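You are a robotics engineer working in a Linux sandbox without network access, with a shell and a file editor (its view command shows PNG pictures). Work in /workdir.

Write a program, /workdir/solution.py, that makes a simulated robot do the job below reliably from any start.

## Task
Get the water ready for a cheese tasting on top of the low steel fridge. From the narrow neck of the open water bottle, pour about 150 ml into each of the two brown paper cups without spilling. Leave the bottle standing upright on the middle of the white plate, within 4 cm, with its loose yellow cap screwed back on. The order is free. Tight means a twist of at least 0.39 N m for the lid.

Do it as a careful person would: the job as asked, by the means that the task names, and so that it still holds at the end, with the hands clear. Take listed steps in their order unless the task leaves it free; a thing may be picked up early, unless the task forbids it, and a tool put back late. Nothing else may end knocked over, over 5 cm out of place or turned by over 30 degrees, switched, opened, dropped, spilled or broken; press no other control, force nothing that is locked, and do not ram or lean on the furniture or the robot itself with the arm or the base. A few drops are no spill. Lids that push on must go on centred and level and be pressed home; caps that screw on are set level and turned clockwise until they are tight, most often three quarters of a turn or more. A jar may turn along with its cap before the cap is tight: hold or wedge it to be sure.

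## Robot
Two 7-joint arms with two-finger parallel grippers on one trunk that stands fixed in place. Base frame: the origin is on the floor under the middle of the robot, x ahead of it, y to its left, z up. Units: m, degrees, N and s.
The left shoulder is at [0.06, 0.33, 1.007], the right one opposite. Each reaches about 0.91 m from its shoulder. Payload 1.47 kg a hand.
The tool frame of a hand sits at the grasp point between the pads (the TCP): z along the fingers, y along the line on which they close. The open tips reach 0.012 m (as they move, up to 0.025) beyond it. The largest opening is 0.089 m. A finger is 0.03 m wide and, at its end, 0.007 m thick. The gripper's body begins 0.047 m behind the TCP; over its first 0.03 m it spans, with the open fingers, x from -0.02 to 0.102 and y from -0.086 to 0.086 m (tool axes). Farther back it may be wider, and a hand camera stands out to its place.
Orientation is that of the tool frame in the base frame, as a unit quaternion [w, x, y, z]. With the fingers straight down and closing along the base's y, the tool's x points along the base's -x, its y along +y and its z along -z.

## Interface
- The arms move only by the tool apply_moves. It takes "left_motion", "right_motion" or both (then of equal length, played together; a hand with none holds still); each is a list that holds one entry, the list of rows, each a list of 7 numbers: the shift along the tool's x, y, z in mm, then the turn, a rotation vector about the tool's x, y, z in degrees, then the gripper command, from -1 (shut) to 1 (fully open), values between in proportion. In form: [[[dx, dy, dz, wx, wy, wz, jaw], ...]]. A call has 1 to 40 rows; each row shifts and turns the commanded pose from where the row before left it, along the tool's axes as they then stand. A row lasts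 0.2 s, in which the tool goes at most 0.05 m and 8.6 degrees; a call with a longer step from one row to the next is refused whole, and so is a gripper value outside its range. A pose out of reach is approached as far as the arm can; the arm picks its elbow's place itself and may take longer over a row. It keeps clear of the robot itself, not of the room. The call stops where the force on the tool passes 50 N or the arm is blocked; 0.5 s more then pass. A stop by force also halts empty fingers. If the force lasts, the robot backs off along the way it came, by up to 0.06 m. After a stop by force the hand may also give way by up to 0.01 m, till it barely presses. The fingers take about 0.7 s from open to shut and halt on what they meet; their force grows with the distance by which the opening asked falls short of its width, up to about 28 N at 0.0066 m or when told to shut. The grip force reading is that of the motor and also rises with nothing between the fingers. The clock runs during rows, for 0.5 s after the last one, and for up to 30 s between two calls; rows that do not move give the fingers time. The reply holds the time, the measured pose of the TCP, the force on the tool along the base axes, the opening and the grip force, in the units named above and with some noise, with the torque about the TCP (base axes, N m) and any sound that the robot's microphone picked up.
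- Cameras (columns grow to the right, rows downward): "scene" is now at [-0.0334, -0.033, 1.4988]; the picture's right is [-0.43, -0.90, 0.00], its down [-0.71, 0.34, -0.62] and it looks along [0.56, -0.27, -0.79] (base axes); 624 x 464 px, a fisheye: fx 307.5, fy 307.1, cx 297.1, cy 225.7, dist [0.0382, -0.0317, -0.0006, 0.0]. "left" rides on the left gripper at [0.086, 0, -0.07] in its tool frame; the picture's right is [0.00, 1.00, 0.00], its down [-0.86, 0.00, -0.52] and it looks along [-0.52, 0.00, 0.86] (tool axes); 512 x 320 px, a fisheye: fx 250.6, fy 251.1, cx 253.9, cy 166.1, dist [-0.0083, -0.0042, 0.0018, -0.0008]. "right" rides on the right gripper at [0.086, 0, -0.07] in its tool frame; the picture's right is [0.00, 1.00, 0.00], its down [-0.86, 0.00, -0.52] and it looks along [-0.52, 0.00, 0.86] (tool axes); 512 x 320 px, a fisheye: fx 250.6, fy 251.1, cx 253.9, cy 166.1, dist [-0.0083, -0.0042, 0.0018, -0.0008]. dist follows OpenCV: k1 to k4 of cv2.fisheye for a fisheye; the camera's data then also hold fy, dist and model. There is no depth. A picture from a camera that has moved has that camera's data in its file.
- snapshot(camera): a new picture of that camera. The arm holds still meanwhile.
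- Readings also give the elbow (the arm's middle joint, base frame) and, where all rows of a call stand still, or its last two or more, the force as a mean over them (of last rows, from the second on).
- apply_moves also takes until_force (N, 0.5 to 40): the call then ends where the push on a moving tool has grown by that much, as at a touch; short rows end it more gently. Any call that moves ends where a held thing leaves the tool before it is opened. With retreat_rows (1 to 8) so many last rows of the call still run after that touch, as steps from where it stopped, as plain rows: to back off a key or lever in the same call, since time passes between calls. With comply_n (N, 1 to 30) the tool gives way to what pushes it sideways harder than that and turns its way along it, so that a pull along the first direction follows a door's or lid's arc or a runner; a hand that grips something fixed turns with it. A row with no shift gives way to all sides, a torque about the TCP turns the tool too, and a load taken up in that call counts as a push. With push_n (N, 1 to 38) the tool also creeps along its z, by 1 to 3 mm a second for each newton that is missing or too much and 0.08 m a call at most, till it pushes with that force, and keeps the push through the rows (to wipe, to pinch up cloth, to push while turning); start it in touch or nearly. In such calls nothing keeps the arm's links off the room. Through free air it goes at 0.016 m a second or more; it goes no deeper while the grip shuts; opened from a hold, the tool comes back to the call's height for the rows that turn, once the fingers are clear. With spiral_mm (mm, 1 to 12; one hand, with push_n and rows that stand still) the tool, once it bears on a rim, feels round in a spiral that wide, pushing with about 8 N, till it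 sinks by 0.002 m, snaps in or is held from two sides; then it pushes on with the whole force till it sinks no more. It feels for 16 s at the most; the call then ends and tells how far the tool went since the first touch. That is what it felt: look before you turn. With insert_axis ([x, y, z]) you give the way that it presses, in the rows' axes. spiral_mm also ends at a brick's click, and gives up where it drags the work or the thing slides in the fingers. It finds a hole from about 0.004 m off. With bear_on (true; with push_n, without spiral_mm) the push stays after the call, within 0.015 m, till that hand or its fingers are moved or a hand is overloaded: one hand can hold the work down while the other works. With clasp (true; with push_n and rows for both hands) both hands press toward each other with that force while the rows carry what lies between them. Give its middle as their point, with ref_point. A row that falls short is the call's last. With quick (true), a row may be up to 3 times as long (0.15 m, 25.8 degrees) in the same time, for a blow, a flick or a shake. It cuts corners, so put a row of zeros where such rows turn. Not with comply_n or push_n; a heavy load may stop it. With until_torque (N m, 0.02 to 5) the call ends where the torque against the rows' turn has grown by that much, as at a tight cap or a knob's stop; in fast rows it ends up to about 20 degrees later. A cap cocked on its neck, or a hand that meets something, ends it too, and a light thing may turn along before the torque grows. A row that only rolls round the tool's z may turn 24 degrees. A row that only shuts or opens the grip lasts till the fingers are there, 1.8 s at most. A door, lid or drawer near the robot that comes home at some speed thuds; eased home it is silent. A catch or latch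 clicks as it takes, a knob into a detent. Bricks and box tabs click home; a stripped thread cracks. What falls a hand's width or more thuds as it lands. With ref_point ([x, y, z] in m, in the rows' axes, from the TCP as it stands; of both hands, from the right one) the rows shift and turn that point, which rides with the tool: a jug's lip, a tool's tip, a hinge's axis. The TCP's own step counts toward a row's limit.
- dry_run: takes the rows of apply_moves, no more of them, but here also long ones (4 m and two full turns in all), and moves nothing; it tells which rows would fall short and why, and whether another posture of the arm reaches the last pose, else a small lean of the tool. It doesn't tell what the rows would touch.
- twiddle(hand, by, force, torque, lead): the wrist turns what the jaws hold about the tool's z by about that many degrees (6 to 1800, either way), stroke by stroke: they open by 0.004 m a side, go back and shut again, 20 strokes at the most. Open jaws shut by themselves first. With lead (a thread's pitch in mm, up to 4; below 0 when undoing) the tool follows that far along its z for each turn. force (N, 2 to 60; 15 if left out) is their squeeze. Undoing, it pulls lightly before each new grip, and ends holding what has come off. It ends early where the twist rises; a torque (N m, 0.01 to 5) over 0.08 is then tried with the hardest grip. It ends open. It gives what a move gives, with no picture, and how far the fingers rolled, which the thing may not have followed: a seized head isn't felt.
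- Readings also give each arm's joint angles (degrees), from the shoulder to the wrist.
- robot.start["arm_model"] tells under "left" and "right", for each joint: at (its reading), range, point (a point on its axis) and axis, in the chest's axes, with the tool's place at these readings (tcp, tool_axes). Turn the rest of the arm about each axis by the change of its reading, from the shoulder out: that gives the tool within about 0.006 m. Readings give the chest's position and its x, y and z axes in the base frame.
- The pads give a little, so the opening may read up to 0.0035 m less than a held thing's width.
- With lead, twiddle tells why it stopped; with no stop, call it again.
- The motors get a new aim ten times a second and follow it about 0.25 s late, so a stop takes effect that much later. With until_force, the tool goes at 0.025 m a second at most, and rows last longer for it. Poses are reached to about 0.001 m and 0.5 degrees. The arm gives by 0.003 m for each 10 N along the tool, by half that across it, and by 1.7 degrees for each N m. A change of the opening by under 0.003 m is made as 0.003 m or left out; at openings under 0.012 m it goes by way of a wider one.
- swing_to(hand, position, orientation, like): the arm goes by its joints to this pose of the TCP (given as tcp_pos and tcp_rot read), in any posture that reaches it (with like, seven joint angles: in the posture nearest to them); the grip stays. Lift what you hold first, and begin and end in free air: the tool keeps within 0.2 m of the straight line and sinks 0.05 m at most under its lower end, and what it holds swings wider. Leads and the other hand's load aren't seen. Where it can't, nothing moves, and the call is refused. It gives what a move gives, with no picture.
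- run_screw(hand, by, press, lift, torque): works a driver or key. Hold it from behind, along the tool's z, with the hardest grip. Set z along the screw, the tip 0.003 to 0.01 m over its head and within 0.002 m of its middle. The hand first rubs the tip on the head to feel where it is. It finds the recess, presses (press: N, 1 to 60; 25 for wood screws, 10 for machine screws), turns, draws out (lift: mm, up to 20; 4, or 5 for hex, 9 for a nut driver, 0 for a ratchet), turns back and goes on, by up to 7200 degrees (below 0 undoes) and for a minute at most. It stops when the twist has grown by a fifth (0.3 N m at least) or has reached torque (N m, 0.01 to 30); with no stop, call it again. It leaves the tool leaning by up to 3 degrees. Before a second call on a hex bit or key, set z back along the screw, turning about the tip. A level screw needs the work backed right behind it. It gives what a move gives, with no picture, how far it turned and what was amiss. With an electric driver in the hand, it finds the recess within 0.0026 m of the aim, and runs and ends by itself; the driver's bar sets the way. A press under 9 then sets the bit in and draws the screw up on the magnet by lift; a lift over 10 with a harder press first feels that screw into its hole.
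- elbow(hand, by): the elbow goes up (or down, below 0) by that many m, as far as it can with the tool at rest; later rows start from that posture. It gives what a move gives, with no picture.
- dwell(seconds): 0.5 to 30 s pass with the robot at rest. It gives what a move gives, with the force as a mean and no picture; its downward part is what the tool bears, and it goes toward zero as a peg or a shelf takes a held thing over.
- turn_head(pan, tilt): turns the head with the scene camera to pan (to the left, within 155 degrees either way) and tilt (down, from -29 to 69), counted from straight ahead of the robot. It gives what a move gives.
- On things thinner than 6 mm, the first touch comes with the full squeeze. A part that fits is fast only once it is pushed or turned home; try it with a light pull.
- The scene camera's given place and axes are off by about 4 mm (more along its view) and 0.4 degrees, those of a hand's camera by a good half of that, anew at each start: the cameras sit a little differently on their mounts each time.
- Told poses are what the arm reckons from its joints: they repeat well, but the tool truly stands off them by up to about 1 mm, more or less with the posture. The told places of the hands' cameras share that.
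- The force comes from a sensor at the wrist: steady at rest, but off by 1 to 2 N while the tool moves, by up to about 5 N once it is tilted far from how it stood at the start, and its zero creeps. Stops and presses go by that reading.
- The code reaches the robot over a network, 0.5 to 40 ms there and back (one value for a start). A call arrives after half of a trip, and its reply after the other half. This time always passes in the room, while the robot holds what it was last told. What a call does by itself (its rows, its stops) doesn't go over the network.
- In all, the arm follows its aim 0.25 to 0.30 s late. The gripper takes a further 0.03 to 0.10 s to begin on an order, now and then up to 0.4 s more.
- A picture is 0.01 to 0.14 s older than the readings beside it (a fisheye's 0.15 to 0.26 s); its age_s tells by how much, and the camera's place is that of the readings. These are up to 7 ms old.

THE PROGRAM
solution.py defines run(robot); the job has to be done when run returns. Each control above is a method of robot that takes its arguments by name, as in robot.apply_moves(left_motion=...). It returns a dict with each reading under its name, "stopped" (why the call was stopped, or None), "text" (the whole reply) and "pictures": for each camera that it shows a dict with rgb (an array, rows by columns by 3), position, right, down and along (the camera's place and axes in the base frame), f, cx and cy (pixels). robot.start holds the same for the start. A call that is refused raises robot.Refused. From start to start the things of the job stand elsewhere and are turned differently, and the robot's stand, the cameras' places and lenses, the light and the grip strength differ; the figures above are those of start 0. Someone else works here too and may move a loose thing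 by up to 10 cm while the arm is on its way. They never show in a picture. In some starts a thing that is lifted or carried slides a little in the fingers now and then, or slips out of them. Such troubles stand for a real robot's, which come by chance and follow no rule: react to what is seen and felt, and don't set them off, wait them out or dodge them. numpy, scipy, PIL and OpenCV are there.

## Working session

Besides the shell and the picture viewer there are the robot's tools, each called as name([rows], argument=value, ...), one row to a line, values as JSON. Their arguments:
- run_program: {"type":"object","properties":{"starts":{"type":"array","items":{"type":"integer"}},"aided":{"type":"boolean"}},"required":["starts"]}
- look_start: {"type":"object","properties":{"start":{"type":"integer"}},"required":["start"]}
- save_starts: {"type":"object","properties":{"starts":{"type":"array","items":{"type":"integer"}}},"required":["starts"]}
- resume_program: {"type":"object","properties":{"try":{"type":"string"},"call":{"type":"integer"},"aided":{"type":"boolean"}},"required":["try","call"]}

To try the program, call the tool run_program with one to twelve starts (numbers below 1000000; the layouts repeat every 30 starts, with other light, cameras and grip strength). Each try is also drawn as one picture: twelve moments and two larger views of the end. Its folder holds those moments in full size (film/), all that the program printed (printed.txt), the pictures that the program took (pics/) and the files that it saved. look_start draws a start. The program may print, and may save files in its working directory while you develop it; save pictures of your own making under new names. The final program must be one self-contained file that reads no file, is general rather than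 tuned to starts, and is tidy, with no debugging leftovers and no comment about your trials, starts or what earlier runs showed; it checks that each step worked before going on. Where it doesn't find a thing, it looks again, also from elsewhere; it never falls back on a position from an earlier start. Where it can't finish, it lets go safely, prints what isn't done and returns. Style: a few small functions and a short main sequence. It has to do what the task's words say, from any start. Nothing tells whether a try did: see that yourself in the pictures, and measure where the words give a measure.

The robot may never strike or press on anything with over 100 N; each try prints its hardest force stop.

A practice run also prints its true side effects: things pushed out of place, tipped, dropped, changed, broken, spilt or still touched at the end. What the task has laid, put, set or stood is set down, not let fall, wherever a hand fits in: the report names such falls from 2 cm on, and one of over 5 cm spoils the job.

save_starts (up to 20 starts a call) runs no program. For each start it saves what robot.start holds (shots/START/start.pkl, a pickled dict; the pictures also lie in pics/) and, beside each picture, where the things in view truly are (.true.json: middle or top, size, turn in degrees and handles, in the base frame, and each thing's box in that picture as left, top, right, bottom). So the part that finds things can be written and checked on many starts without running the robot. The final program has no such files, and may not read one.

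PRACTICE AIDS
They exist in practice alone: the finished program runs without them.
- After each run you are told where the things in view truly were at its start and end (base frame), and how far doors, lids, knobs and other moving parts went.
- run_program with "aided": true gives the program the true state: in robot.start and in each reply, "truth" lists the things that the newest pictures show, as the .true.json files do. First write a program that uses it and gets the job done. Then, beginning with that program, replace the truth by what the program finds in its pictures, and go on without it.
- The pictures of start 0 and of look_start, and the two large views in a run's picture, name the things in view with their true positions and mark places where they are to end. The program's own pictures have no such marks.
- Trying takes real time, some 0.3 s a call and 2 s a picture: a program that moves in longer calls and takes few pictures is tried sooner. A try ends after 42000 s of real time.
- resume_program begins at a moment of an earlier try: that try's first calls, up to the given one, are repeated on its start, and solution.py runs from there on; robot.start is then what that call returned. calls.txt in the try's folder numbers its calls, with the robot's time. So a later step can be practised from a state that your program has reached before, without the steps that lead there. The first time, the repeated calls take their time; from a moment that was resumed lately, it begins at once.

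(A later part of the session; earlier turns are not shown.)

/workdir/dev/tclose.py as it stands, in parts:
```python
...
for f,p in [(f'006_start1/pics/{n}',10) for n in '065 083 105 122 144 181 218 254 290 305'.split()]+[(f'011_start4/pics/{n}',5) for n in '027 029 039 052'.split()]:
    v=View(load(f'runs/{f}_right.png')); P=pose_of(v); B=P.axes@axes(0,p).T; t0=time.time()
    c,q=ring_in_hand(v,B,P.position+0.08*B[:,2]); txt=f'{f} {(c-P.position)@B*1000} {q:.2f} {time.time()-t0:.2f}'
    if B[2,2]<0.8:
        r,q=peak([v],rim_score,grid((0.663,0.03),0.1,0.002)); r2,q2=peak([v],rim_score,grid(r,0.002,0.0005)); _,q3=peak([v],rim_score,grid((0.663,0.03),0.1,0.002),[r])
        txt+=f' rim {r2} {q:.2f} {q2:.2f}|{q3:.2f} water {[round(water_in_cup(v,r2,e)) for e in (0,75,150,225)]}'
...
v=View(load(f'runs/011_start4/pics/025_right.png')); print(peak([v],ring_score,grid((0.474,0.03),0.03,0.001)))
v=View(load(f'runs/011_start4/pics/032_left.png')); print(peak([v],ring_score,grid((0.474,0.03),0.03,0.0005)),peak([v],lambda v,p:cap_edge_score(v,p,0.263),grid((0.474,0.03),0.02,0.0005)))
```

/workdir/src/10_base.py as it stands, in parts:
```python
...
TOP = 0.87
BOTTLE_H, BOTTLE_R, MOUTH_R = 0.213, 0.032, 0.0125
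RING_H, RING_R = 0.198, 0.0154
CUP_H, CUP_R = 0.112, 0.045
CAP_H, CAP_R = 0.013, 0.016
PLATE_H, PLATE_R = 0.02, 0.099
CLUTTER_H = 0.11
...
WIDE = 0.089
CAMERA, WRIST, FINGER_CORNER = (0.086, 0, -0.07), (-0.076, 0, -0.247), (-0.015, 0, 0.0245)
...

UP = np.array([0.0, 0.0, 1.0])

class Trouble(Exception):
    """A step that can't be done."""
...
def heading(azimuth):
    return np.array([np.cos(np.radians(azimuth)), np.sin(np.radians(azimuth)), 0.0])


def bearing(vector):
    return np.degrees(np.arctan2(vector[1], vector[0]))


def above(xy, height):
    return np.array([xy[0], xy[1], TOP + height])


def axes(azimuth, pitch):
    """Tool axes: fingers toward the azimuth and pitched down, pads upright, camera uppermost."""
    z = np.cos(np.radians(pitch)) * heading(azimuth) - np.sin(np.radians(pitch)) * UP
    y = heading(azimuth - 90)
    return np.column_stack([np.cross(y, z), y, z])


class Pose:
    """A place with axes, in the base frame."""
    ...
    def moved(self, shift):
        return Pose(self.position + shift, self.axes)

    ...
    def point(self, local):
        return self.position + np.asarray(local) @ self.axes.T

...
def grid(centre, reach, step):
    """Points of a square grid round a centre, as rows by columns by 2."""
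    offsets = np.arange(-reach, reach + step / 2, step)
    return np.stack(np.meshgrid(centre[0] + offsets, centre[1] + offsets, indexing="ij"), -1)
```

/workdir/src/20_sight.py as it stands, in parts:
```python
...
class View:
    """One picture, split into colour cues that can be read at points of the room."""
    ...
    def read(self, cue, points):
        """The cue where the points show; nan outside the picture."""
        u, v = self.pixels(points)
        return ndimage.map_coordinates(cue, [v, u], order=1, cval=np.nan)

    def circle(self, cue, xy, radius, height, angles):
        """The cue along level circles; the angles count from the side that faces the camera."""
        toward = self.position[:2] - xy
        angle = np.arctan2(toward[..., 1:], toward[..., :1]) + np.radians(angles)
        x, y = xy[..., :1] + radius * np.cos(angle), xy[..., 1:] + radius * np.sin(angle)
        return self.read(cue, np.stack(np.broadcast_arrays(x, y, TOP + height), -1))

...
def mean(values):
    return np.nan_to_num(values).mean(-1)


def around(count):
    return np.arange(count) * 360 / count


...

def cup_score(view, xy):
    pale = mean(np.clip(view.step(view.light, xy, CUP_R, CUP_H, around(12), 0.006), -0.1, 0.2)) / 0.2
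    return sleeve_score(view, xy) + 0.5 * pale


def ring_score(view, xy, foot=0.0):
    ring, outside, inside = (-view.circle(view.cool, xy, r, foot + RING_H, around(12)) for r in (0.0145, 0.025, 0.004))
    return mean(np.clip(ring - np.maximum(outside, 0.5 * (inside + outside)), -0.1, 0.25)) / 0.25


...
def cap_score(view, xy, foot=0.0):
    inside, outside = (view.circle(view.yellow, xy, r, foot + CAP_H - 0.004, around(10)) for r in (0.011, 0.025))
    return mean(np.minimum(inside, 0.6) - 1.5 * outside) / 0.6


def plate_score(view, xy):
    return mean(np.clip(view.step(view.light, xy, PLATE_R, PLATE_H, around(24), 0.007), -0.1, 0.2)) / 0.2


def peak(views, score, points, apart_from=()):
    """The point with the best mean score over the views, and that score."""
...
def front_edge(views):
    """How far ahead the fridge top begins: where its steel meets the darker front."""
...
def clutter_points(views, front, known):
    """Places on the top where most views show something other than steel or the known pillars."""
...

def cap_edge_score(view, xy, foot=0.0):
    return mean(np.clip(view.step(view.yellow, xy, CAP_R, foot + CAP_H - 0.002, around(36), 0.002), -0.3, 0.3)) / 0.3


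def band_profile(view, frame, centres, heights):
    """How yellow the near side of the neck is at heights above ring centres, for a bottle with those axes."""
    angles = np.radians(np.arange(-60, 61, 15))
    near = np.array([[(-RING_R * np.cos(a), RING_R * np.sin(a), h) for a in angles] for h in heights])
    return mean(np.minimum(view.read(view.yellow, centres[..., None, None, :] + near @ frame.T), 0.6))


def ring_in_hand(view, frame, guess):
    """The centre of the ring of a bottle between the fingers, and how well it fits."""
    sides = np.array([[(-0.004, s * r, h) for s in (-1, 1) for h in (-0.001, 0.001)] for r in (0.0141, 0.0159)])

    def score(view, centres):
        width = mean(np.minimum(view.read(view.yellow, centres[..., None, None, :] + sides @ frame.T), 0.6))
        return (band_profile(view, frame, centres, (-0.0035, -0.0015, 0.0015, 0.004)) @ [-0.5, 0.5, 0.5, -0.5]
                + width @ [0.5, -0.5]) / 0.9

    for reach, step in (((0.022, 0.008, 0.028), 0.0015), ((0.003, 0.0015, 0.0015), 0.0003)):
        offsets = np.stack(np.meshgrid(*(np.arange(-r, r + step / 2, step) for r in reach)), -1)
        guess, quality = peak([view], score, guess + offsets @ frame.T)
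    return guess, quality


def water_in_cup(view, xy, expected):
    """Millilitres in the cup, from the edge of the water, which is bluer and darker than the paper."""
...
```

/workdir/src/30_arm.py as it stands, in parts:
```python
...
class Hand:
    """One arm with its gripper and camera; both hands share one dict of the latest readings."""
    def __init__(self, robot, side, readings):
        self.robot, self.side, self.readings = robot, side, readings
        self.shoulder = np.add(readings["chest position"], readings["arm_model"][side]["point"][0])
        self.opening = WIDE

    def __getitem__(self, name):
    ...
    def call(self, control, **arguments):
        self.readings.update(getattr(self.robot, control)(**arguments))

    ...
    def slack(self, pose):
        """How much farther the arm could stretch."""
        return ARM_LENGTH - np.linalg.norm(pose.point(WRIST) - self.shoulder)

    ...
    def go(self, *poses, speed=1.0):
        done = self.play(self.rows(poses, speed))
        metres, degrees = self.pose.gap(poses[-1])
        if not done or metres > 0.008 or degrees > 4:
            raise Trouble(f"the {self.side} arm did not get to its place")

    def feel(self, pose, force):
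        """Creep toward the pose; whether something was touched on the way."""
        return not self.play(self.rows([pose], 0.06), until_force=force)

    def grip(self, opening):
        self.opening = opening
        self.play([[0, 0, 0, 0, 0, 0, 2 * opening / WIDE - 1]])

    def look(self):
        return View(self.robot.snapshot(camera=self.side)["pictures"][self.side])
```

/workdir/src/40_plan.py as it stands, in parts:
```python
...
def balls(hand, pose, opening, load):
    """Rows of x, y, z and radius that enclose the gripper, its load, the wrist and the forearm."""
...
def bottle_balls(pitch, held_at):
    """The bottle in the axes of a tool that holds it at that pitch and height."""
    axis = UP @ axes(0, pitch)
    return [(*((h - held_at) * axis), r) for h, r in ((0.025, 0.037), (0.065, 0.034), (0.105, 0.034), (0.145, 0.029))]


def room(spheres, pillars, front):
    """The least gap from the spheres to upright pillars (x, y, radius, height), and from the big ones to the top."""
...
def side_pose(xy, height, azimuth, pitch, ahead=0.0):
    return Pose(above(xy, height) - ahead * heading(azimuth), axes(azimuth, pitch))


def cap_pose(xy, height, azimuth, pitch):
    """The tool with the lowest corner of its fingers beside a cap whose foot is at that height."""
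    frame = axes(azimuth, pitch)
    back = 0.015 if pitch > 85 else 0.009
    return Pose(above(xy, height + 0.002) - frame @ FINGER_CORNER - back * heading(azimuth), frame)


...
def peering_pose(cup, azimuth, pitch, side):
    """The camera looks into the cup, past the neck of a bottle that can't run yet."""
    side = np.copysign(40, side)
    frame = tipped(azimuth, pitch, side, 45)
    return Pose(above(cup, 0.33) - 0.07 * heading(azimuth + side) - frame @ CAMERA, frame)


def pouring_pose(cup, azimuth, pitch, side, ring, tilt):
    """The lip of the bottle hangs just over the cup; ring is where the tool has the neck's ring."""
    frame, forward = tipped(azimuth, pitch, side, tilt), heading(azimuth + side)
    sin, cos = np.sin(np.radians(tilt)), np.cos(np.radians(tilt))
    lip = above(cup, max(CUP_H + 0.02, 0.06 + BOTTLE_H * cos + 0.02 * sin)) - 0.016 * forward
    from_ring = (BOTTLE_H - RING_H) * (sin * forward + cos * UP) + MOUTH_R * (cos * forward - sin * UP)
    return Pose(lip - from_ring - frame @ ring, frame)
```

View /workdir/view/a.png

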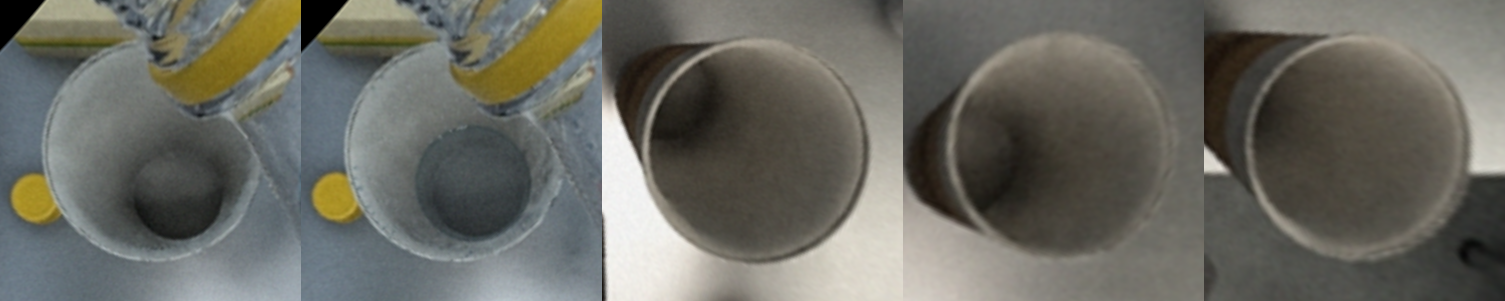

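```bash
cd /workdir && python - <<'E'
s=open('/workdir/src/20_sight.py').read()
s=s.replace('''def cup_score(view, xy):''','''def near_rim_score(view, xy):
    wall, rim, edge = (view.circle(view.light, xy, r, CUP_H, around(60)) for r in (0.037, 0.0428, 0.0457))
    return mean(np.clip(np.minimum(rim - wall, rim - edge), -0.05, 0.12)) / 0.12


def cup_score(view, xy):''')
s=s.replace('''def ring_in_hand(view, frame, guess):
    """The centre of the ring of a bottle between the fingers, and how well it fits."""''','''def ring_in_hand(view, frame, guess):
    """The centre of the ring of a bottle with these axes between the fingers, and how well it fits."""''')
open('/workdir/src/20_sight.py','w').write(s)
s=open('/workdir/src/10_base.py').read()
s=s.replace("PLATE_H, PLATE_R = 0.02, 0.099","PLATE_H, PLATE_R, PLATE_FLOOR = 0.02, 0.099, 0.009")
s=s.replace("UP = np.array","""GRASP_H, CLEAR_H = 0.118, 0.15

# Pouring, in millilitres: the aim, the flow a second, and how far the tilt runs ahead to keep up that flow.
SERVING, FLOW, HEAD = 150, 10, 45
# What the bottle keeps at a tilt in degrees.
KEPT, TILTS = (-200, 25, 88, 171, 260, 324, 378, 412, 444, 461, 470), (120, 96, 92, 88, 84, 81, 78, 75, 70, 65, 60)

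CUPS = ("first cup", "second cup")
UP = np.array""")
open('/workdir/src/10_base.py','w').write(s)
s=open('/workdir/src/30_arm.py').read()
s=s.replace('''        self.opening = WIDE
''','''        self.outward = 1 if side == "left" else -1
        self.opening, self.holds, self.pitch = WIDE, None, None
''')
s=s.replace('''    def look(self):''','''    def weight(self):
        self.call("dwell", seconds=1.0)
        return -self["mean force"][2]

    def look(self):''')
open('/workdir/src/30_arm.py','w').write(s)
E
cat > src/50_job.py <<'E'


# ---------------------------------------------------------------- knowing where things are

class Job:
    """The hands, the places of the things that stand on the top, and how far the work has come."""

    def __init__(self, robot):
        readings = dict(robot.start)
        self.left, self.right = Hand(robot, "left", readings), Hand(robot, "right", readings)
        self.places, self.front, self.clutter = {}, None, None
        self.served = dict.fromkeys(CUPS, 0.0)
        self.in_bottle, self.capped = None, False

    def pillars(self, *but):
        sizes = {"bottle": (BOTTLE_R, BOTTLE_H + 0.015), "cap": (CAP_R, CAP_H), "plate": (PLATE_R, PLATE_H)}
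        return [(*xy, *sizes.get(name, (CUP_R, CUP_H))) for name, xy in self.places.items() if name not in but]

    def choose(self, hand, ways, but, opening, load=(), extra=()):
        pillars = np.array([*self.pillars(*but), *extra, *((*xy, 0.004, CLUTTER_H) for xy in self.clutter)])
        return choose(hand, ways, pillars, self.front, opening, load)

    def foot(self):
        """The height of what the bottle stands on."""
        return PLATE_FLOOR * (np.linalg.norm(self.places["bottle"] - self.places["plate"]) < PLATE_R)


def head_view(job):
    return View(job.left.robot.snapshot(camera="scene")["pictures"]["scene"])


def parked(hand):
    return Pose([0.33, 0.34 * hand.outward, 1.36], axes(-20 * hand.outward, 45))


def unfold(job):
    """Turn the hand cameras from the trunk to the work."""
    job.left.call("turn_head", pan=0, tilt=45)
    for hand in (job.left, job.right):
        aside = [0.36, 0.28 * hand.outward, 1.27]
        hand.go(Pose(aside, hand.pose.axes), Pose(aside, axes(-100 * hand.outward, 80)), parked(hand))


def search(views, score, step, apart_from=()):
    whole_top = grid((0.66, 0.02), 0.56, step)[int(0.2 / step):-int(0.2 / step)]
    return peak(views, score, whole_top, apart_from)


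def find_things(job, views):
    """Name to (place, score over the least that counts) for all that stands on the top."""
    found, cups = {}, []
    for _ in CUPS:
        rough, quality = search(views, cup_score, 0.01, [xy for xy, _ in cups])
        xy, rim = peak(views, rim_score, grid(rough, 0.03, 0.002))
        cups.append((xy, (quality + rim) / 0.85))
    if CUPS[0] in job.places:
        cups.sort(key=lambda cup: np.linalg.norm(cup[0] - job.places[CUPS[0]]) - np.linalg.norm(cup[0] - job.places[CUPS[1]]))
    found.update(zip(CUPS, cups))
    for name, score, step, least in (("plate", plate_score, 0.008, 0.5), ("cap", cap_score, 0.005, 0.25),
                                     ("bottle", closed_score if job.capped else bottle_score, 0.005, 0.28)):
        if name not in (job.left.holds, job.right.holds) and not (name == "cap" and job.capped):
            xy, quality = search(views, score, step)
            found[name] = xy, quality / least
    return found


def survey(job):
    """Look over the top from several places, and from further ones while something is missing."""
    for x, z, pitch in ((0.41, 1.27, 28), (0.48, 1.33, 45), (0.36, 1.22, 15)):
        views = []
        for hand in (job.left, job.right):
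            if hand.holds != "bottle":
                for pose in [Pose([x, y * hand.outward, z], axes(-80 * y * hand.outward, pitch)) for y in (0.25, 0.1)] + [parked(hand)]:
                    hand.go(pose)
                    views.append(hand.look())
        views.append(head_view(job))
        found = find_things(job, views)
        missing = [name for name, (_, quality) in found.items() if quality < 1]
        job.places.update({name: xy for name, (xy, quality) in found.items() if quality >= 1})
        if not missing:
            if job.clutter is None:
                job.front = front_edge(views)
                job.clutter = clutter_points(views, job.front, job.pillars())
            return
    raise Trouble(f"the {' and the '.join(missing)} can't be found")


def locate(views, score, guess, least, name):
    """The exact place of a thing that should be near the guess."""
    rough, quality = peak(views, score, grid(guess, 0.04, 0.002))
    if quality < least or np.linalg.norm(rough - guess) > 0.02:
        raise Trouble(f"the {name} is not where it was")
    return peak(views, score, grid(rough, 0.003, 0.0005))[0]


def approach(job, hand, name, poses, score, least):
    """Go through the poses, following the thing by sight; the last pose, corrected, is left to do."""
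    planned = job.places[name]
    for pose in poses[:-1]:
        hand.go(pose.moved([*(job.places[name] - planned), 0]))
        job.places[name] = locate([hand.look()], score, planned, least, name)
    return poses[-1].moved([*(job.places[name] - planned), 0])


def bottle_axes(hand):
    """Forward, left and up of the held bottle; the grip narrows it."""
    return hand.pose.axes @ axes(0, hand.pitch).T * [1, min(1, (hand["grip_width"] + 0.002) / (2 * BOTTLE_R)), 1]


def held_ring(hand, view):
    """Where the tool has the bottle's ring."""
    frame = bottle_axes(hand)
    ring, quality = ring_in_hand(view, frame, hand.pose.position + (RING_H - GRASP_H) * frame[:, 2])
    if quality < 0.45:
        raise Trouble("the bottle does not sit right in the hand")
    return hand.pose.local(ring)
E
cat > src/60_steps.py <<'E'


# ---------------------------------------------------------------- pouring

def close_on(job, hand, name, width, squeeze):
    hand.grip(width - squeeze)
    if not width - 0.6 * squeeze - 0.002 < hand["grip_width"] < width + 0.004:
        raise Trouble(f"the {hand.side} hand missed the {name}")
    hand.holds = name


def let_go(hand, opening):
    hand.grip(opening)
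    hand.holds = None


def lifted(hand, pose):
    """The hand over that pose, with the bottle upright and its foot above the cups."""
    return Pose(above(pose.position, GRASP_H + CLEAR_H), axes(bearing(pose.axes[:, 1]) + 90, hand.pitch))


def take_bottle(job):
    hand, xy = job.right, job.places["bottle"]
    stages = ((0.15, 0.06), (0.07, 0.04), (0.02, 0.012), (0, 0))
    ways = [(bonus - 0.001 * pitch, [side_pose(xy, job.foot() + GRASP_H + up, azimuth, pitch, back) for up, back in stages], pitch)
            for azimuth, bonus in azimuths(hand, xy, 72, 3) for pitch in (10, 18)]
    poses, hand.pitch = job.choose(hand, ways, ["bottle"], WIDE)
    hand.opening = WIDE
    grasp = approach(job, hand, "bottle", [*poses[:2], poses[3]], ring_score, 0.45)
    hand.go(grasp.moved(poses[2].position - poses[3].position), grasp, speed=0.4)
    bare = hand.weight()
    close_on(job, hand, "bottle", 2 * BOTTLE_R, 0.014)
    del job.places["bottle"]
    hand.go(grasp.moved(0.02 * UP), speed=0.3)
    job.in_bottle = (hand.weight() - bare - 0.3) / 0.00981
    hand.go(lifted(hand, grasp), speed=0.7)


def tilt_for(kept):
    return np.interp(kept, KEPT, TILTS)


def pour(job, pose_at, amount):
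    """Tip the bottle at the pace of a thin, even stream till about that much has left it."""
    hand, ready = job.right, tilt_for(job.in_bottle + 20) - 6
    running = tilt_for(job.in_bottle - HEAD - np.arange(0, amount, 0.2 * FLOW))
    hand.go(pose_at(ready), speed=0.6)
    job.in_bottle -= amount
    hand.go(*map(pose_at, [*np.arange(ready, running[0], 1.2), *running, *(running[-1] - np.arange(2.5, 16, 2.5))]))


def fill_cup(job, name):
    hand = job.right
    if not hand.holds:
        take_bottle(job)
    cup, ring = job.places[name], held_ring(hand, hand.look())
    ways = []
    for azimuth, bonus in azimuths(hand, cup, 80, 10):
        for side in (-65, -50, -35, 35, 50, 65):
            peering = peering_pose(cup, azimuth, hand.pitch, side)
            upright = Pose(above(peering.position, GRASP_H + CLEAR_H), axes(azimuth, hand.pitch))
            pouring = [pouring_pose(cup, azimuth, hand.pitch, side, ring, tilt) for tilt in (66, 78, 100)]
            ways.append((bonus - 0.0002 * abs(side), [upright, peering, *pouring], (azimuth, hand.pitch, side)))
    (upright, peering, *_), stance = job.choose(hand, ways, [name], 0.06, bottle_balls(hand.pitch, GRASP_H))
    hand.go(upright, peering, speed=0.7)
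    unserved_weight = hand.weight() + 0.00981 * job.served[name]
    for _ in range(8):
        weighed, view = (unserved_weight - hand.weight()) / 0.00981, hand.look()
        job.places[name] = locate([view], near_rim_score, cup, 0.25, name)
        job.served[name] = water_in_cup(view, job.places[name], weighed)
        if job.served[name] > SERVING - 10:
            return hand.go(upright, speed=0.7)
        ring = held_ring(hand, view)
        pour(job, lambda tilt: pouring_pose(job.places[name], *stance, ring, tilt), min(SERVING - job.served[name], 85))
        hand.go(peering, speed=0.6)
    raise Trouble(f"the {name} does not fill")


# ---------------------------------------------------------------- closing

def take_cap(job):
    hand, xy = job.left, job.places["cap"]
    ways = [(bonus + 0.0003 * pitch, [cap_pose(xy, h, azimuth, pitch) for h in (0.16, 0.08, 0.03, 0)], pitch)
            for azimuth, bonus in azimuths(hand, xy, 90, 10) for pitch in (90, 75, 60, 50, 40)]
    poses, hand.pitch = job.choose(hand, ways, ["cap"], 0.05)
    hand.opening = 0.05
    hand.go(poses[0].moved([-0.08, 0, 0.1]))
    hand.feel(approach(job, hand, "cap", poses, cap_fit_score, 0.55), 4)
    close_on(job, hand, "cap", 2 * CAP_R, 0.007)
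    del job.places["cap"]
    hand.go(hand.pose.moved(0.16 * UP), poses[0].moved([-0.08, 0, 0.1]), parked(hand), speed=0.7)


def steadying_pose(xy, foot, azimuth):
    """The right hand holds the standing bottle with its camera clear of the neck."""
    return side_pose(xy, foot + GRASP_H + 0.002, azimuth, 0, 0.008)


def stand_bottle(job):
    """Stand the bottle on the plate, or beside it where the plate is out of reach, and keep hold of it."""
    hand, plate = job.right, job.places["plate"]
    if not hand.holds:
        take_bottle(job)
    spots = [xy for xy in grid(plate, 0.3, 0.03).reshape(-1, 2) if np.linalg.norm(xy - plate) > PLATE_R + 0.05
             and xy[0] > job.front + 0.06 and job.left.slack(cap_pose(xy, 0.27, 0, 90)) > 0.02]
    held_at = RING_H - held_ring(hand, hand.look()) @ (UP @ axes(0, hand.pitch))
    ways = []
    for xy, foot, merit in [(plate, PLATE_FLOOR, 0)] + [(xy, 0, -0.2 * np.linalg.norm(xy - plate)) for xy in spots]:
        for azimuth, bonus in azimuths(hand, xy, 40, 10):
            down = [side_pose(xy, foot + held_at + up, azimuth, hand.pitch) for up in (CLEAR_H, 0.015)]
            ways.append((merit + bonus, [*down, steadying_pose(xy, foot, azimuth)], xy))
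    (over, near, steadying), xy = job.choose(hand, ways, ["plate"], WIDE, bottle_balls(hand.pitch, held_at))
    hand.go(over, speed=0.7)
    job.places["plate"] = locate([job.left.look(), head_view(job)], plate_score, plate, 0.45, "plate")
    hand.go(near, speed=0.5)
    if not hand.feel(near.moved(-0.035 * UP), 4):
        raise Trouble("the bottle does not touch down")
    job.places["bottle"] = xy
    let_go(hand, WIDE)
    hand.go(steadying, speed=0.4)
    close_on(job, hand, "bottle", 2 * BOTTLE_R, 0.015)
    hand.pitch = 0


def right_hand_pillars(job):
    pose = job.right.pose
    return [(*pose.point(local)[:2], radius, pose.point(local)[2] - TOP + radius)
            for local, radius in ((CAMERA, 0.025), ((0, 0, -0.09), 0.06), ((0, 0, -0.2), 0.06))]


def seat_cap(job):
    hand, xy, foot = job.left, job.places["bottle"], job.foot()
    neck = foot + BOTTLE_H
    ways = [(bonus, [cap_pose(xy - 0.04 * heading(azimuth)[:2], neck + 0.045, azimuth, hand.pitch),
                     cap_pose(xy, neck + 0.006, azimuth, hand.pitch)], None)
            for azimuth, bonus in azimuths(hand, xy, 70, 10)]
    (aside, over), _ = job.choose(hand, ways, ["bottle"], 0.05, extra=right_hand_pillars(job))
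    hand.go(aside.moved(0.04 * UP), aside, speed=0.7)
    view = hand.look()
    ring = locate([view], lambda v, p: ring_score(v, p, foot), xy, 0.45, "neck")
    cap = locate([view], lambda v, p: cap_fit_score(v, p, neck + 0.045), xy + (aside.position - over.position)[:2], 0.45, "cap")
    over = Pose([*(hand.pose.position[:2] + ring - cap), over.position[2]], over.axes)
    hand.go(over.moved(0.01 * UP), over, speed=0.4)
    hand.feel(over.moved(-0.025 * UP), 4)
    job.places["bottle"] = ring
    let_go(hand, 0.05)
    hand.go(hand.pose.moved(0.04 * UP), speed=0.5)


def screw_cap(job):
    hand, xy, neck = job.left, job.places["bottle"], job.foot() + BOTTLE_H
    frame = axes(bearing(job.right.pose.axes[:, 2]), 90)
    hand.go(Pose(above(xy, neck + 0.055), frame))
    hand.go(Pose(above(xy, neck + 0.015), frame), speed=0.3)
    hand.call("twiddle", hand=hand.side, by=720, force=15, torque=0.5, lead=3)
    job.capped = True
    hand.go(hand.pose.moved(0.06 * UP), speed=0.5)
    hand.go(parked(hand))


def withdraw(hand):
    let_go(hand, WIDE)
    hand.go(hand.pose.moved(0.02 * UP - 0.015 * hand.pose.axes[:, 2]), hand.pose.moved(0.2 * UP - 0.07 * hand.pose.axes[:, 2]), speed=0.6)
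    hand.go(parked(hand))


def run(robot):
    job = Job(robot)
    unfold(job)
    survey(job)
    for name in CUPS:
        fill_cup(job, name)
    job.right.go(Pose([0.4, -0.3, TOP + GRASP_H + CLEAR_H], axes(10, job.right.pitch)), speed=0.7)
    take_cap(job)
    stand_bottle(job)
    seat_cap(job)
    screw_cap(job)
    withdraw(job.right)
E
python - <<'E'
s=open('/workdir/src/20_sight.py').read()
a=s.index("def cap_edge_score"); b=s.index("def band_profile")
s=s[:a]+s[b:]
s=s.replace('''def plate_score(view, xy):''','''def cap_fit_score(view, xy, foot=0.0):
    return mean(np.clip(view.step(view.yellow, xy, CAP_R, foot + CAP_H - 0.003, around(36), 0.002), -0.6, 0.6)) / 0.5


def closed_score(view, xy):
    return cap_score(view, xy, BOTTLE_H - 0.005)


def plate_score(view, xy):''')
open('/workdir/src/20_sight.py','w').write(s)
E
cat > dev/trace.py <<'E'


import time, pickle, sys
KNOWN = {}
np.set_printoptions(precision=4, suppress=True, linewidth=250)
LOG = open('log.txt', 'w'); SPY = None; VIEWS = []
def log(*a):
    print(f"[{SPY.n} {SPY.last['clock']:.0f}s]", *a, file=LOG, flush=True)
class Spy:
    def __init__(s, robot):
        s.r = robot; s.start = robot.start; s.Refused = robot.Refused; s.note(robot.start); s.n = 0; s.last = dict(robot.start); s.t0 = time.time()
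    def note(s, r):
        for n in set(t['name'] for t in r.get('truth', [])): KNOWN[n] = [t for t in r['truth'] if t['name'] == n]
    def __getattr__(s, name):
        def f(**kw):
            r = getattr(s.r, name)(**kw); s.note(r); s.n += 1; s.last.update(r)
            if name == 'dry_run':
                if 'fall short' in r['text']: log('dry', r['text'][:200])
            elif name == 'snapshot':
                VIEWS.append((s.n, kw['camera'], {k: v for k, v in s.last.items() if k not in ('pictures', 'text', 'arm_model')}, r['pictures'][kw['camera']]))
            else:
                ex = [l for l in r['text'].split('\n') if l and not l.startswith(('left_', 'right_', 'chest', 'head', 'clock', 'left joints', 'right joints'))]
                if ex or r.get('stopped'): log(name, ex)
            return r
        return f
def tr(name):
    return [(t['centre'], t.get('tilt'), t.get('yaw')) for t in KNOWN.get(name, [])]
def traced(name, show):
    inner = globals()[name]
    def f(*a, **k):
        try: r = inner(*a, **k)
        except Exception as e:
            log(name, 'RAISED', repr(e)); raise
        log(name, *show(r, *a)); return r
    globals()[name] = f
def hs(h): return (h['tcp_pos'], 'F', h['contact_force'], 'w', h['grip_width'], h['finger_force'], 'q', np.round(h['joint angles']))
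_loc = locate
def locate(views, score, guess, least, name):
    r, q = peak(views, score, grid(guess, 0.04, 0.002))
    log('locate', name, r, round(float(q), 2), 'guess', guess, tr({'cap': 'lid', 'plate': 'tasting plate', 'bottle': 'water bottle', 'neck': 'water bottle'}.get(name, 'paper cup')))
    return _loc(views, score, guess, least, name)
traced('find_things', lambda r, *a: [{k: (v[0].round(3).tolist(), round(float(v[1]), 2)) for k, v in r.items()}])
traced('choose', lambda r, hand, ways, pillars, front, opening, load=(): [r[1], 'az', round(bearing(r[0][-1].axes[:, 1]) + 90), 'room', round(min(room(balls(hand, p, opening, load), pillars, front) for p in r[0]), 3), 'slack', round(min(map(hand.slack, r[0])), 3)])
traced('ring_in_hand', lambda r, view, frame, guess: [((r[0] - guess) @ frame * 1000).round(1), round(float(r[1]), 2), tr('water bottle')])
traced('water_in_cup', lambda r, view, xy, e: [round(r), 'weighed', round(e)])
traced('pour', lambda r, job, p, amount: [round(amount), 'left', round(job.in_bottle)])
traced('take_bottle', lambda r, job: [round(job.in_bottle), *hs(job.right)])
traced('close_on', lambda r, job, hand, *a: hs(hand))
traced('let_go', lambda r, hand, *a: [*hs(hand), tr('lid'), tr('water bottle')])
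traced('screw_cap', lambda r, job: [tr('lid'), tr('water bottle')])
_run = run
def run(robot):
    global SPY
    SPY = Spy(robot)
    try: _run(SPY)
    finally:
        log('end real', round(time.time() - SPY.t0)); pickle.dump(VIEWS, open('views.pkl', 'wb'))
E
cat > dev/build.sh <<'E'
#!/bin/bash
# build.sh [dev]  -> solution.py
cd /workdir
if [ "$1" = dev ]; then shift; cat src/*.py dev/trace.py "$@" > solution.py; else cat src/*.py > solution.py; fi
python3 -m py_compile solution.py
E
chmod +x dev/build.sh; dev/build.sh dev; sed -i 's/cap_edge_score/cap_fit_score/g; s/peak(\[v\],rim_score/peak([v],near_rim_score/g; s/B=P.axes@axes(0,p).T;/B=P.axes@axes(0,p).T*[1,1 if "027" in f else 0.91,1];/' dev/tclose.py; python dev/tclose.py
```

```text
006_start1/pics/065 [ 4.1    -0.6625 80.2   ] 0.78 0.08 rim [0.6625 0.0265] 0.46 0.49|0.08 water [33, 68, 136, 271]
006_start1/pics/083 [ 3.8    -0.4141 80.5   ] 0.82 0.06
006_start1/pics/105 [ 4.1   -0.414 80.2  ] 0.78 0.06 rim [0.662  0.0265] 0.34 0.41|0.10 water [68, 72, 80, 256]
006_start1/pics/122 [ 4.1   -0.414 80.2  ] 0.84 0.06
006_start1/pics/144 [ 4.1   -0.414 80.2  ] 0.78 0.06 rim [0.6625 0.0265] 0.43 0.47|0.09 water [116, 121, 124, 133]
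006_start1/pics/181 [ 4.4   -0.414 79.9  ] 0.78 0.06 rim [0.6625 0.0265] 0.35 0.41|0.06 water [34, 163, 167, 169]
006_start1/pics/218 [ 3.8   -0.414 80.2  ] 0.79 0.07 rim [0.6615 0.0265] 0.36 0.39|0.07 water [22, 102, 217, 219]
006_start1/pics/254 [ 3.8    -0.4141 80.2   ] 0.79 0.06 rim [0.662 0.027] 0.34 0.42|0.08 water [18, 101, 246, 248]
006_start1/pics/290 [ 3.8   -0.414 80.2  ] 0.79 0.06 rim [0.662  0.0265] 0.38 0.46|0.07 water [22, 99, 142, 278]
006_start1/pics/305 [ 4.1    -0.4141 80.2   ] 0.84 0.06
011_start4/pics/027 [ 1.7 -0.2 85.6] 0.89 0.06[0.57 0.59 0.4  0.1  0.04 0.05 0.   0.   0.   0.   0.   0.   0.   0.  ]
011_start4/pics/029 [ 3.5     0.3312 84.1   ] 0.85 0.06[0.58 0.59 0.44 0.11 0.06 0.07 0.   0.   0.   0.   0.   0.   0.   0.  ]
011_start4/pics/039 [ 3.5     0.3312 84.1   ] 0.85 0.06[0.57 0.57 0.46 0.02 0.02 0.01 0.   0.09 0.55 0.54 0.25 0.   0.   0.  ]
011_start4/pics/052 [ 3.5    -1.1593 91.3   ] 0.77 0.06[0.57 0.58 0.57 0.12 0.   0.   0.   0.   0.   0.   0.   0.   0.   0.  ]
010 [0.712 0.068] 0.86671615 (array([0.713, 0.069]), np.float32(0.80366856))
012 [0.71  0.068] 0.9462414 (array([0.711 , 0.0685]), np.float32(0.923819))
015 [0.712 0.068] 0.97518224 (array([0.711 , 0.0675]), np.float32(0.9867017))
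017 [0.71  0.068] 0.8524104 (array([0.711 , 0.0685]), np.float32(0.9159243))
(array([0.472, 0.027]), np.float32(0.9571205))
(array([0.4585, 0.0465]), np.float32(0.9334833)) (array([0.476, 0.027]), np.float32(0.84522915))
```

run_program(starts=[4,7,23,0], aided=true)

```text
start 4: the program crashed; ended at 66 s after 36 calls; force stops 0; side effects: water bottle tipped; water bottle is still touched; picture: runs/013_start4/film.png
truly, at the start (base frame, m): water bottle middle [0.474, 0.03, 0.976], turned 27.0 degrees; paper cup middle [0.691, -0.044, 0.926], turned 35.0 degrees; paper cup middle [0.479, -0.124, 0.926], turned -31.0 degrees; tasting plate middle [0.548, 0.316, 0.88], turned -27.0 degrees
truly, at the end (base frame, m): water bottle middle [0.561, -0.024, 0.989], turned 69.0 degrees; paper cup middle [0.691, -0.044, 0.926], turned 35.0 degrees; paper cup middle [0.479, -0.124, 0.926], turned -31.0 degrees; tasting plate middle [0.548, 0.316, 0.88], turned -27.0 degrees; lid middle [0.71, 0.07, 0.876], turned -90.0 degrees; dial middle [0.75, -0.217, 0.918], turned to 0.0 degrees (shut 0.0, open 355.0); kitchen timer middle [0.75, -0.217, 0.887], turned -90.0 degrees; sandwich press switch middle [0.709, 0.253, 0.898], turned to -7.0 degrees (shut -7.0, open 7.0); sandwich middle [0.897, 0.063, 0.892], turned -90.0 degrees; ramekin middle [0.86, -0.247, 0.893], turned -90.0 degrees; tongs middle [0.965, -0.203, 0.885], turned -90.0 degrees
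truly, parts that move: sandwich press switch turns from -7 (shut) to 7 (open) degrees: -7 at the start, -7 to -7 on the way, -7 at the end; dial turns from 0 (shut) to 355 (open) degrees: 0 at the start, 0 to 0 on the way, 0 at the end; sandwich press lid turns from 0 (shut) to 100 (open) degrees: -0 at the start, -0 to -0 on the way, -0 at the end
Traceback (most recent call last):
  File "solution.py", line 764, in run
    try: _run(SPY)
         ~~~~^^^^^
  File "solution.py", line 703, in run
    fill_cup(job, name)
    ~~~~~~~~^^^^^^^^^^^
  File "solution.py", line 605, in fill_cup
    pour(job, lambda tilt: pouring_pose(job.places[name], *stance, ring, tilt), min(SERVING - job.served[name], 85))
    ~~~~^^^^^^^^^^^^^^^^^^^^^^^^^^^^^^^^^^^^^^^^^^^^^^^^^^^^^^^^^^^^^^^^^^^^^^^^^^^^^^^^^^^^^^^^^^^^^^^^^^^^^^^^^^^^
  File "solution.py", line 740, in f
    try: r = inner(*a, **k)
             ~~~~~^^^^^^^^^
  File "solution.py", line 580, in pour
    hand.go(*map(pose_at, [*np.arange(ready, running[0], 1.2), *running, *(running[-1] - np.arange(2.5, 16, 2.5))]))
    ~~~~~~~^^^^^^^^^^^^^^^^^^^^^^^^^^^^^^^^^^^^^^^^^^^^^^^^^^^^^^^^^^^^^^^^^^^^^^^^^^^^^^^^^^^^^^^^^^^^^^^^^^^^^^^^^
  File "solution.py", line 317, in go
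    raise Trouble(f"the {self.side} arm did not get to its place")
<run_path>.Trouble: the right arm did not get to its place

start 7: the program crashed; ended at 249 s after 111 calls; force stops 0; side effects: none; picture: runs/013_start7/film.png
truly, at the start (base frame, m): water bottle middle [0.767, -0.015, 0.976], turned -90.0 degrees; paper cup middle [0.536, -0.03, 0.926], turned -110.0 degrees; paper cup middle [0.612, -0.256, 0.926], turned -112.0 degrees; tasting plate middle [0.535, 0.416, 0.88], turned 5.0 degrees
truly, at the end (base frame, m): water bottle middle [0.521, 0.277, 0.976], turned -93.0 degrees; paper cup middle [0.536, -0.03, 0.926], turned -110.0 degrees; paper cup middle [0.612, -0.256, 0.926], turned -111.0 degrees; tasting plate middle [0.535, 0.416, 0.88], turned 5.0 degrees; lid middle [0.622, 0.28, 0.876], turned 148.0 degrees; sandwich press lid middle [0.827, 0.31, 0.963], turned to -0.0 degrees (shut 0.0, open 100.0); sandwich press middle [0.85, 0.31, 0.904], turned -90.0 degrees
truly, parts that move: dial turns from 0 (shut) to 355 (open) degrees: 0 at the start, 0 to 0 on the way, 0 at the end; sandwich press lid turns from 0 (shut) to 100 (open) degrees: -0 at the start, -0 to -0 on the way, -0 at the end; sandwich press switch turns from -7 (shut) to 7 (open) degrees: -7 at the start, -7 to -7 on the way, -7 at the end
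Traceback (most recent call last):
  File "solution.py", line 764, in run
    try: _run(SPY)
         ~~~~^^^^^
  File "solution.py", line 709, in run
    withdraw(job.right)
    ~~~~~~~~^^^^^^^^^^^
  File "solution.py", line 694, in withdraw
    hand.go(hand.pose.moved(0.02 * UP - 0.015 * hand.pose.axes[:, 2]), hand.pose.moved(0.2 * UP - 0.07 * hand.pose.axes[:, 2]), speed=0.6)
    ~~~~~~~^^^^^^^^^^^^^^^^^^^^^^^^^^^^^^^^^^^^^^^^^^^^^^^^^^^^^^^^^^^^^^^^^^^^^^^^^^^^^^^^^^^^^^^^^^^^^^^^^^^^^^^^^^^^^^^^^^^^^^^^^^^^^^^
  File "solution.py", line 317, in go
    raise Trouble(f"the {self.side} arm did not get to its place")
<run_path>.Trouble: the right arm did not get to its place

start 23: the program crashed; ended at 172 s after 88 calls; force stops 0; side effects: water bottle is still touched; water bottle/cap is still touched; picture: runs/013_start23/film.png
truly, at the start (base frame, m): water bottle middle [0.503, 0.077, 0.976], turned -81.0 degrees; paper cup middle [0.728, 0.161, 0.926], turned -123.0 degrees; paper cup middle [0.472, -0.176, 0.926], turned 171.0 degrees; tasting plate middle [0.545, 0.389, 0.88], turned 27.0 degrees
truly, at the end (base frame, m): water bottle middle [0.544, 0.4, 0.983], turned -86.0 degrees; paper cup middle [0.728, 0.161, 0.926], turned -123.0 degrees; paper cup middle [0.472, -0.176, 0.926], turned 171.0 degrees; tasting plate middle [0.545, 0.389, 0.88], turned 27.0 degrees; lid middle [0.51, 0.372, 1.144], turned -81.0 degrees; sandwich press switch middle [0.709, 0.285, 0.898], turned to -7.0 degrees (shut -7.0, open 7.0); sandwich press lid middle [0.823, 0.397, 0.958], turned to -0.0 degrees (shut 0.0, open 100.0); sandwich press middle [0.846, 0.395, 0.899], turned -90.0 degrees
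truly, parts that move: dial turns from 0 (shut) to 355 (open) degrees: 0 at the start, 0 to 0 on the way, 0 at the end; sandwich press switch turns from -7 (shut) to 7 (open) degrees: -7 at the start, -7 to -7 on the way, -7 at the end; sandwich press lid turns from 0 (shut) to 100 (open) degrees: -0 at the start, -0 to -0 on the way, -0 at the end
Traceback (most recent call last):
  File "solution.py", line 764, in run
    try: _run(SPY)
         ~~~~^^^^^
  File "solution.py", line 707, in run
    seat_cap(job)
    ~~~~~~~~^^^^^
  File "solution.py", line 671, in seat_cap
    ring = locate([view], lambda v, p: ring_score(v, p, foot), xy, 0.45, "neck")
  File "solution.py", line 750, in locate
    return _loc(views, score, guess, least, name)
  File "solution.py", line 507, in locate
    raise Trouble(f"the {name} is not where it was")
<run_path>.Trouble: the neck is not where it was

start 0: the program ran to its end; ended at 231 s after 105 calls; force stops 0; side effects: none; picture: runs/013_start0/film.png
truly, at the start (base frame, m): water bottle middle [0.837, 0.019, 0.976], turned 166.0 degrees; paper cup middle [0.649, -0.131, 0.926], turned 106.0 degrees; paper cup middle [0.581, -0.381, 0.926], turned 124.0 degrees; tasting plate middle [0.528, 0.202, 0.88], turned 163.0 degrees
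truly, at the end (base frame, m): water bottle middle [0.525, 0.206, 0.983], turned -157.0 degrees; paper cup middle [0.661, -0.14, 0.926], turned 105.0 degrees; paper cup middle [0.581, -0.381, 0.926], turned 124.0 degrees; tasting plate middle [0.528, 0.202, 0.88], turned 163.0 degrees; lid middle [0.525, 0.206, 1.086], turned 66.0 degrees
truly, parts that move: sandwich press lid turns from 0 (shut) to 100 (open) degrees: -0 at the start, -0 to -0 on the way, -0 at the end; dial turns from 0 (shut) to 355 (open) degrees: 0 at the start, 0 to 0 on the way, 0 at the end; sandwich press switch turns from -7 (shut) to 7 (open) degrees: -7 at the start, -7 to -7 on the way, -7 at the end
```

```bash
cd /workdir; for s in 4 0; do echo == $s; cut -c1-330 runs/013_start$s/log.txt; done
```

```text
== 4
[16 24s] find_things {'first cup': ([0.698, -0.044], 1.79), 'second cup': ([0.48, -0.122], 1.29), 'plate': ([0.556, 0.316], 1.69), 'cap': ([0.715, 0.07], 2.65), 'bottle': ([0.475, 0.03], 1.24)}
[17 24s] choose 10 az -1 room 0.037 slack 0.248
[19 31s] locate bottle [0.475 0.028] 0.97 guess [0.475 0.03 ] [([0.474, 0.03, 0.976], 0, 27.0)]
[21 34s] locate bottle [0.475 0.032] 0.75 guess [0.475 0.03 ] [([0.474, 0.03, 0.976], 0, 27.0)]
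[24 39s] close_on [0.4741, 0.0315, 0.9896] F [0.4, -2.5, 2.3] w 0.0573 21.2 q [-43. -69.  84. 136. -55.   3. 126.]
[27 43s] take_bottle 390 [0.4749, 0.0323, 1.138] F [1.4, -0.7, -4.6] w 0.0569 20.4 q [-32. -47.  68. 130. -56.  17. 103.]
[28 43s] ring_in_hand [ 0.2 -0.4  2.6] 0.86 [([0.476, 0.032, 1.125], 0, 28.0)]
[29 43s] choose (np.float64(24.145541960421667), 10, -35) az -18 room 0.036 slack 0.066
[33 50s] locate first cup [ 0.692 -0.046] 0.45 guess [ 0.698 -0.044] [([0.691, -0.044, 0.926], 0, 35.0), ([0.479, -0.124, 0.926], 0, -31.0)]
[33 50s] water_in_cup 23 weighed 0
[33 50s] ring_in_hand [0.5 0.1 2.3] 0.8 [([0.594, 0.021, 1.092], 45, 59.0)]
[36 66s] pour RAISED Trouble('the right arm did not get to its place')
[36 66s] end real 793
== 0
[16 25s] find_things {'first cup': ([0.58, -0.382], 1.98), 'second cup': ([0.65, -0.13], 1.98), 'plate': ([0.524, 0.204], 1.67), 'cap': ([0.71, 0.02], 3.06), 'bottle': ([0.84, 0.02], 1.67)}
[17 25s] choose 10 az 6 room 0.028 slack 0.031
[19 32s] locate bottle [0.838 0.016] 0.89 guess [0.84 0.02] [([0.837, 0.019, 0.976], 0, 166.0)]
[21 33s] locate bottle [0.838 0.018] 1.0 guess [0.84 0.02] [([0.837, 0.019, 0.976], 0, 166.0)]
[24 39s] close_on [0.8356, 0.0174, 0.9892] F [-0.8, 0.0, 1.7] w 0.0547 15.6 q [-122.  -74.  120.   69.   24.  -14.   37.]
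[27 43s] take_bottle 367 [0.8365, 0.0166, 1.1387] F [0.0, 0.3, -3.9] w 0.0547 17.1 q [-125.  -59.  124.   64.   16.   -2.   30.]
[28 43s] ring_in_hand [ 5.9 -1.3 -2.5] 0.8 [([0.839, 0.017, 1.126], 0, 166.0)]
[29 43s] choose (np.float64(-5.7204094747209275), 10, -35) az -48 room 0.065 slack 0.214
[33 52s] locate first cup [ 0.578 -0.38 ] 0.38 guess [ 0.58  -0.382] [([0.661, -0.14, 0.926], 0, 105.0), ([0.581, -0.381, 0.926], 0, 124.0)]
[33 52s] water_in_cup 53 weighed -1
[33 52s] ring_in_hand [ 5.9 -1.6 -2.5] 0.84 [([0.523, -0.271, 1.092], 45, 161.0)]
[36 67s] pour 85 left 282
[39 71s] locate first cup [ 0.578 -0.38 ] 0.35 guess [ 0.58  -0.382] [([0.661, -0.14, 0.926], 0, 105.0), ([0.581, -0.381, 0.926], 0, 124.0)]
[39 71s] water_in_cup 109 weighed 88
[39 71s] ring_in_hand [ 5.6 -1.6 -2.5] 0.84 [([0.524, -0.273, 1.092], 45, 161.0)]
[41 81s] pour 41 left 241
[44 84s] locate first cup [ 0.578 -0.38 ] 0.38 guess [ 0.58  -0.382] [([0.661, -0.14, 0.926], 0, 105.0), ([0.581, -0.381, 0.926], 0, 124.0)]
[44 84s] water_in_cup 138 weighed 124
[44 84s] ring_in_hand [ 5.6 -1.6 -2.2] 0.84 [([0.525, -0.273, 1.092], 45, 161.0)]
[46 92s] pour 12 left 229
[49 95s] locate first cup [ 0.578 -0.38 ] 0.39 guess [ 0.58  -0.382] [([0.661, -0.14, 0.926], 0, 105.0), ([0.581, -0.381, 0.926], 0, 124.0)]
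[49 95s] water_in_cup 150 weighed 128
[51 98s] ring_in_hand [ 5.3 -1.1 -1.9] 0.83 [([0.532, -0.279, 1.126], 0, 154.0)]
[52 98s] choose (np.float64(18.71412612996175), 10, -35) az -23 room 0.146 slack 0.129
[56 106s] locate second cup [ 0.658 -0.14 ] 0.37 guess [ 0.65 -0.13] [([0.661, -0.14, 0.926], 0, 105.0), ([0.581, -0.381, 0.926], 0, 124.0)]
[56 106s] water_in_cup 44 weighed -1
[56 106s] ring_in_hand [ 5.3 -1.3 -2.5] 0.81 [([0.555, -0.054, 1.093], 45, -174.0)]
[59 121s] pour 85 left 144
[62 125s] locate second cup [ 0.658 -0.14 ] 0.34 guess [ 0.65 -0.13] [([0.661, -0.14, 0.926], 0, 105.0), ([0.581, -0.381, 0.926], 0, 124.0)]
[62 125s] water_in_cup 102 weighed 70
[62 125s] ring_in_hand [ 5.6 -1.4 -2.5] 0.81 [([0.555, -0.054, 1.092], 45, -174.0)]
[64 136s] pour 48 left 96
[67 140s] locate second cup [ 0.658 -0.14 ] 0.33 guess [ 0.65 -0.13] [([0.661, -0.14, 0.926], 0, 105.0), ([0.581, -0.381, 0.926], 0, 124.0)]
[67 140s] water_in_cup 147 weighed 124
[70 145s] choose 60 az -26 room 0.069 slack 0.078
[73 150s] locate cap [0.71  0.022] 0.74 guess [0.71 0.02] [([0.71, 0.02, 0.876], 0, -90.0)]
[75 152s] locate cap [0.71 0.02] 0.93 guess [0.71 0.02] [([0.71, 0.02, 0.876], 0, -90.0)]
[77 153s] locate cap [0.71 0.02] 0.97 guess [0.71 0.02] [([0.71, 0.02, 0.876], 0, -90.0)]
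[79 157s] close_on [0.7027, 0.0234, 0.9012] F [0.1, 0.0, -0.2] w 0.0315 23.9 q [  7.  35.  21.  94. -24.  24.  16.]
[81 164s] ring_in_hand [ 6.2 -1.4 -2.5] 0.82 [([0.402, -0.299, 1.128], 0, 170.0)]
[82 164s] choose [0.524 0.204] az 39 room 0.052 slack 0.179
[85 169s] locate plate [0.526 0.202] 0.76 guess [0.524 0.204] [([0.528, 0.202, 0.88], 0, 163.0)]
[87 174s] apply_moves ["stopped in row 12 (right hand): the force on the tool changed by as much as was asked; the commanded pose now lies on the row's line, as far along as the tool got"]
[88 175s] let_go [0.5249, 0.2039, 0.9953] F [0.2, 0.5, -0.4] w 0.0887 0.0 q [-83. -52. 121. 115.   4. -43.  41.] [([0.341, 0.332, 1.338], 15, -85.0)] [([0.527, 0.205, 0.983], 0, -161.0)]
[90 178s] close_on [0.5168, 0.1981, 0.9988] F [0.3, 0.0, -0.3] w 0.0543 22.9 q [-82. -60. 120. 115.  16. -53.  41.]
[91 178s] choose None az 35 room 0.036 slack 0.145
[93 182s] locate neck [0.526 0.208] 0.92 guess [0.524 0.204] [([0.527, 0.207, 0.983], 0, -160.0)]
[93 182s] locate cap [0.4892 0.1812] 0.75 guess [0.4912 0.1812] [([0.491, 0.181, 1.142], 0, -30.0)]
[95 186s] apply_moves ["stopped in row 8 (left hand): the force on the tool changed by as much as was asked; the commanded pose now lies on the row's line, as far along as the tool got"]
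[96 187s] let_go [0.5206, 0.2024, 1.1151] F [-0.1, -0.1, 0.1] w 0.0496 0.1 q [-43. -28.  56. 115.   1.  61.  48.] [([0.527, 0.207, 1.089], 0, -30.0)] [([0.527, 0.207, 0.983], 0, -160.0)]
[100 220s] twiddle ['fingers rolled: 276.0', 'strokes: 4', 'stopped: the twist at the wrist rose to the torque asked for']
[102 224s] screw_cap [([0.526, 0.205, 1.086], 0, 66.0)] [([0.525, 0.206, 0.983], 0, -157.0)]
[103 225s] let_go [0.517, 0.1978, 0.9987] F [0.0, 0.2, -0.6] w 0.0887 0.1 q [-82. -60. 120. 115.  16. -53.  41.] [([0.525, 0.206, 1.086], 0, 66.0)] [([0.525, 0.206, 0.983], 0, -157.0)]
[105 231s] end real 2720
```

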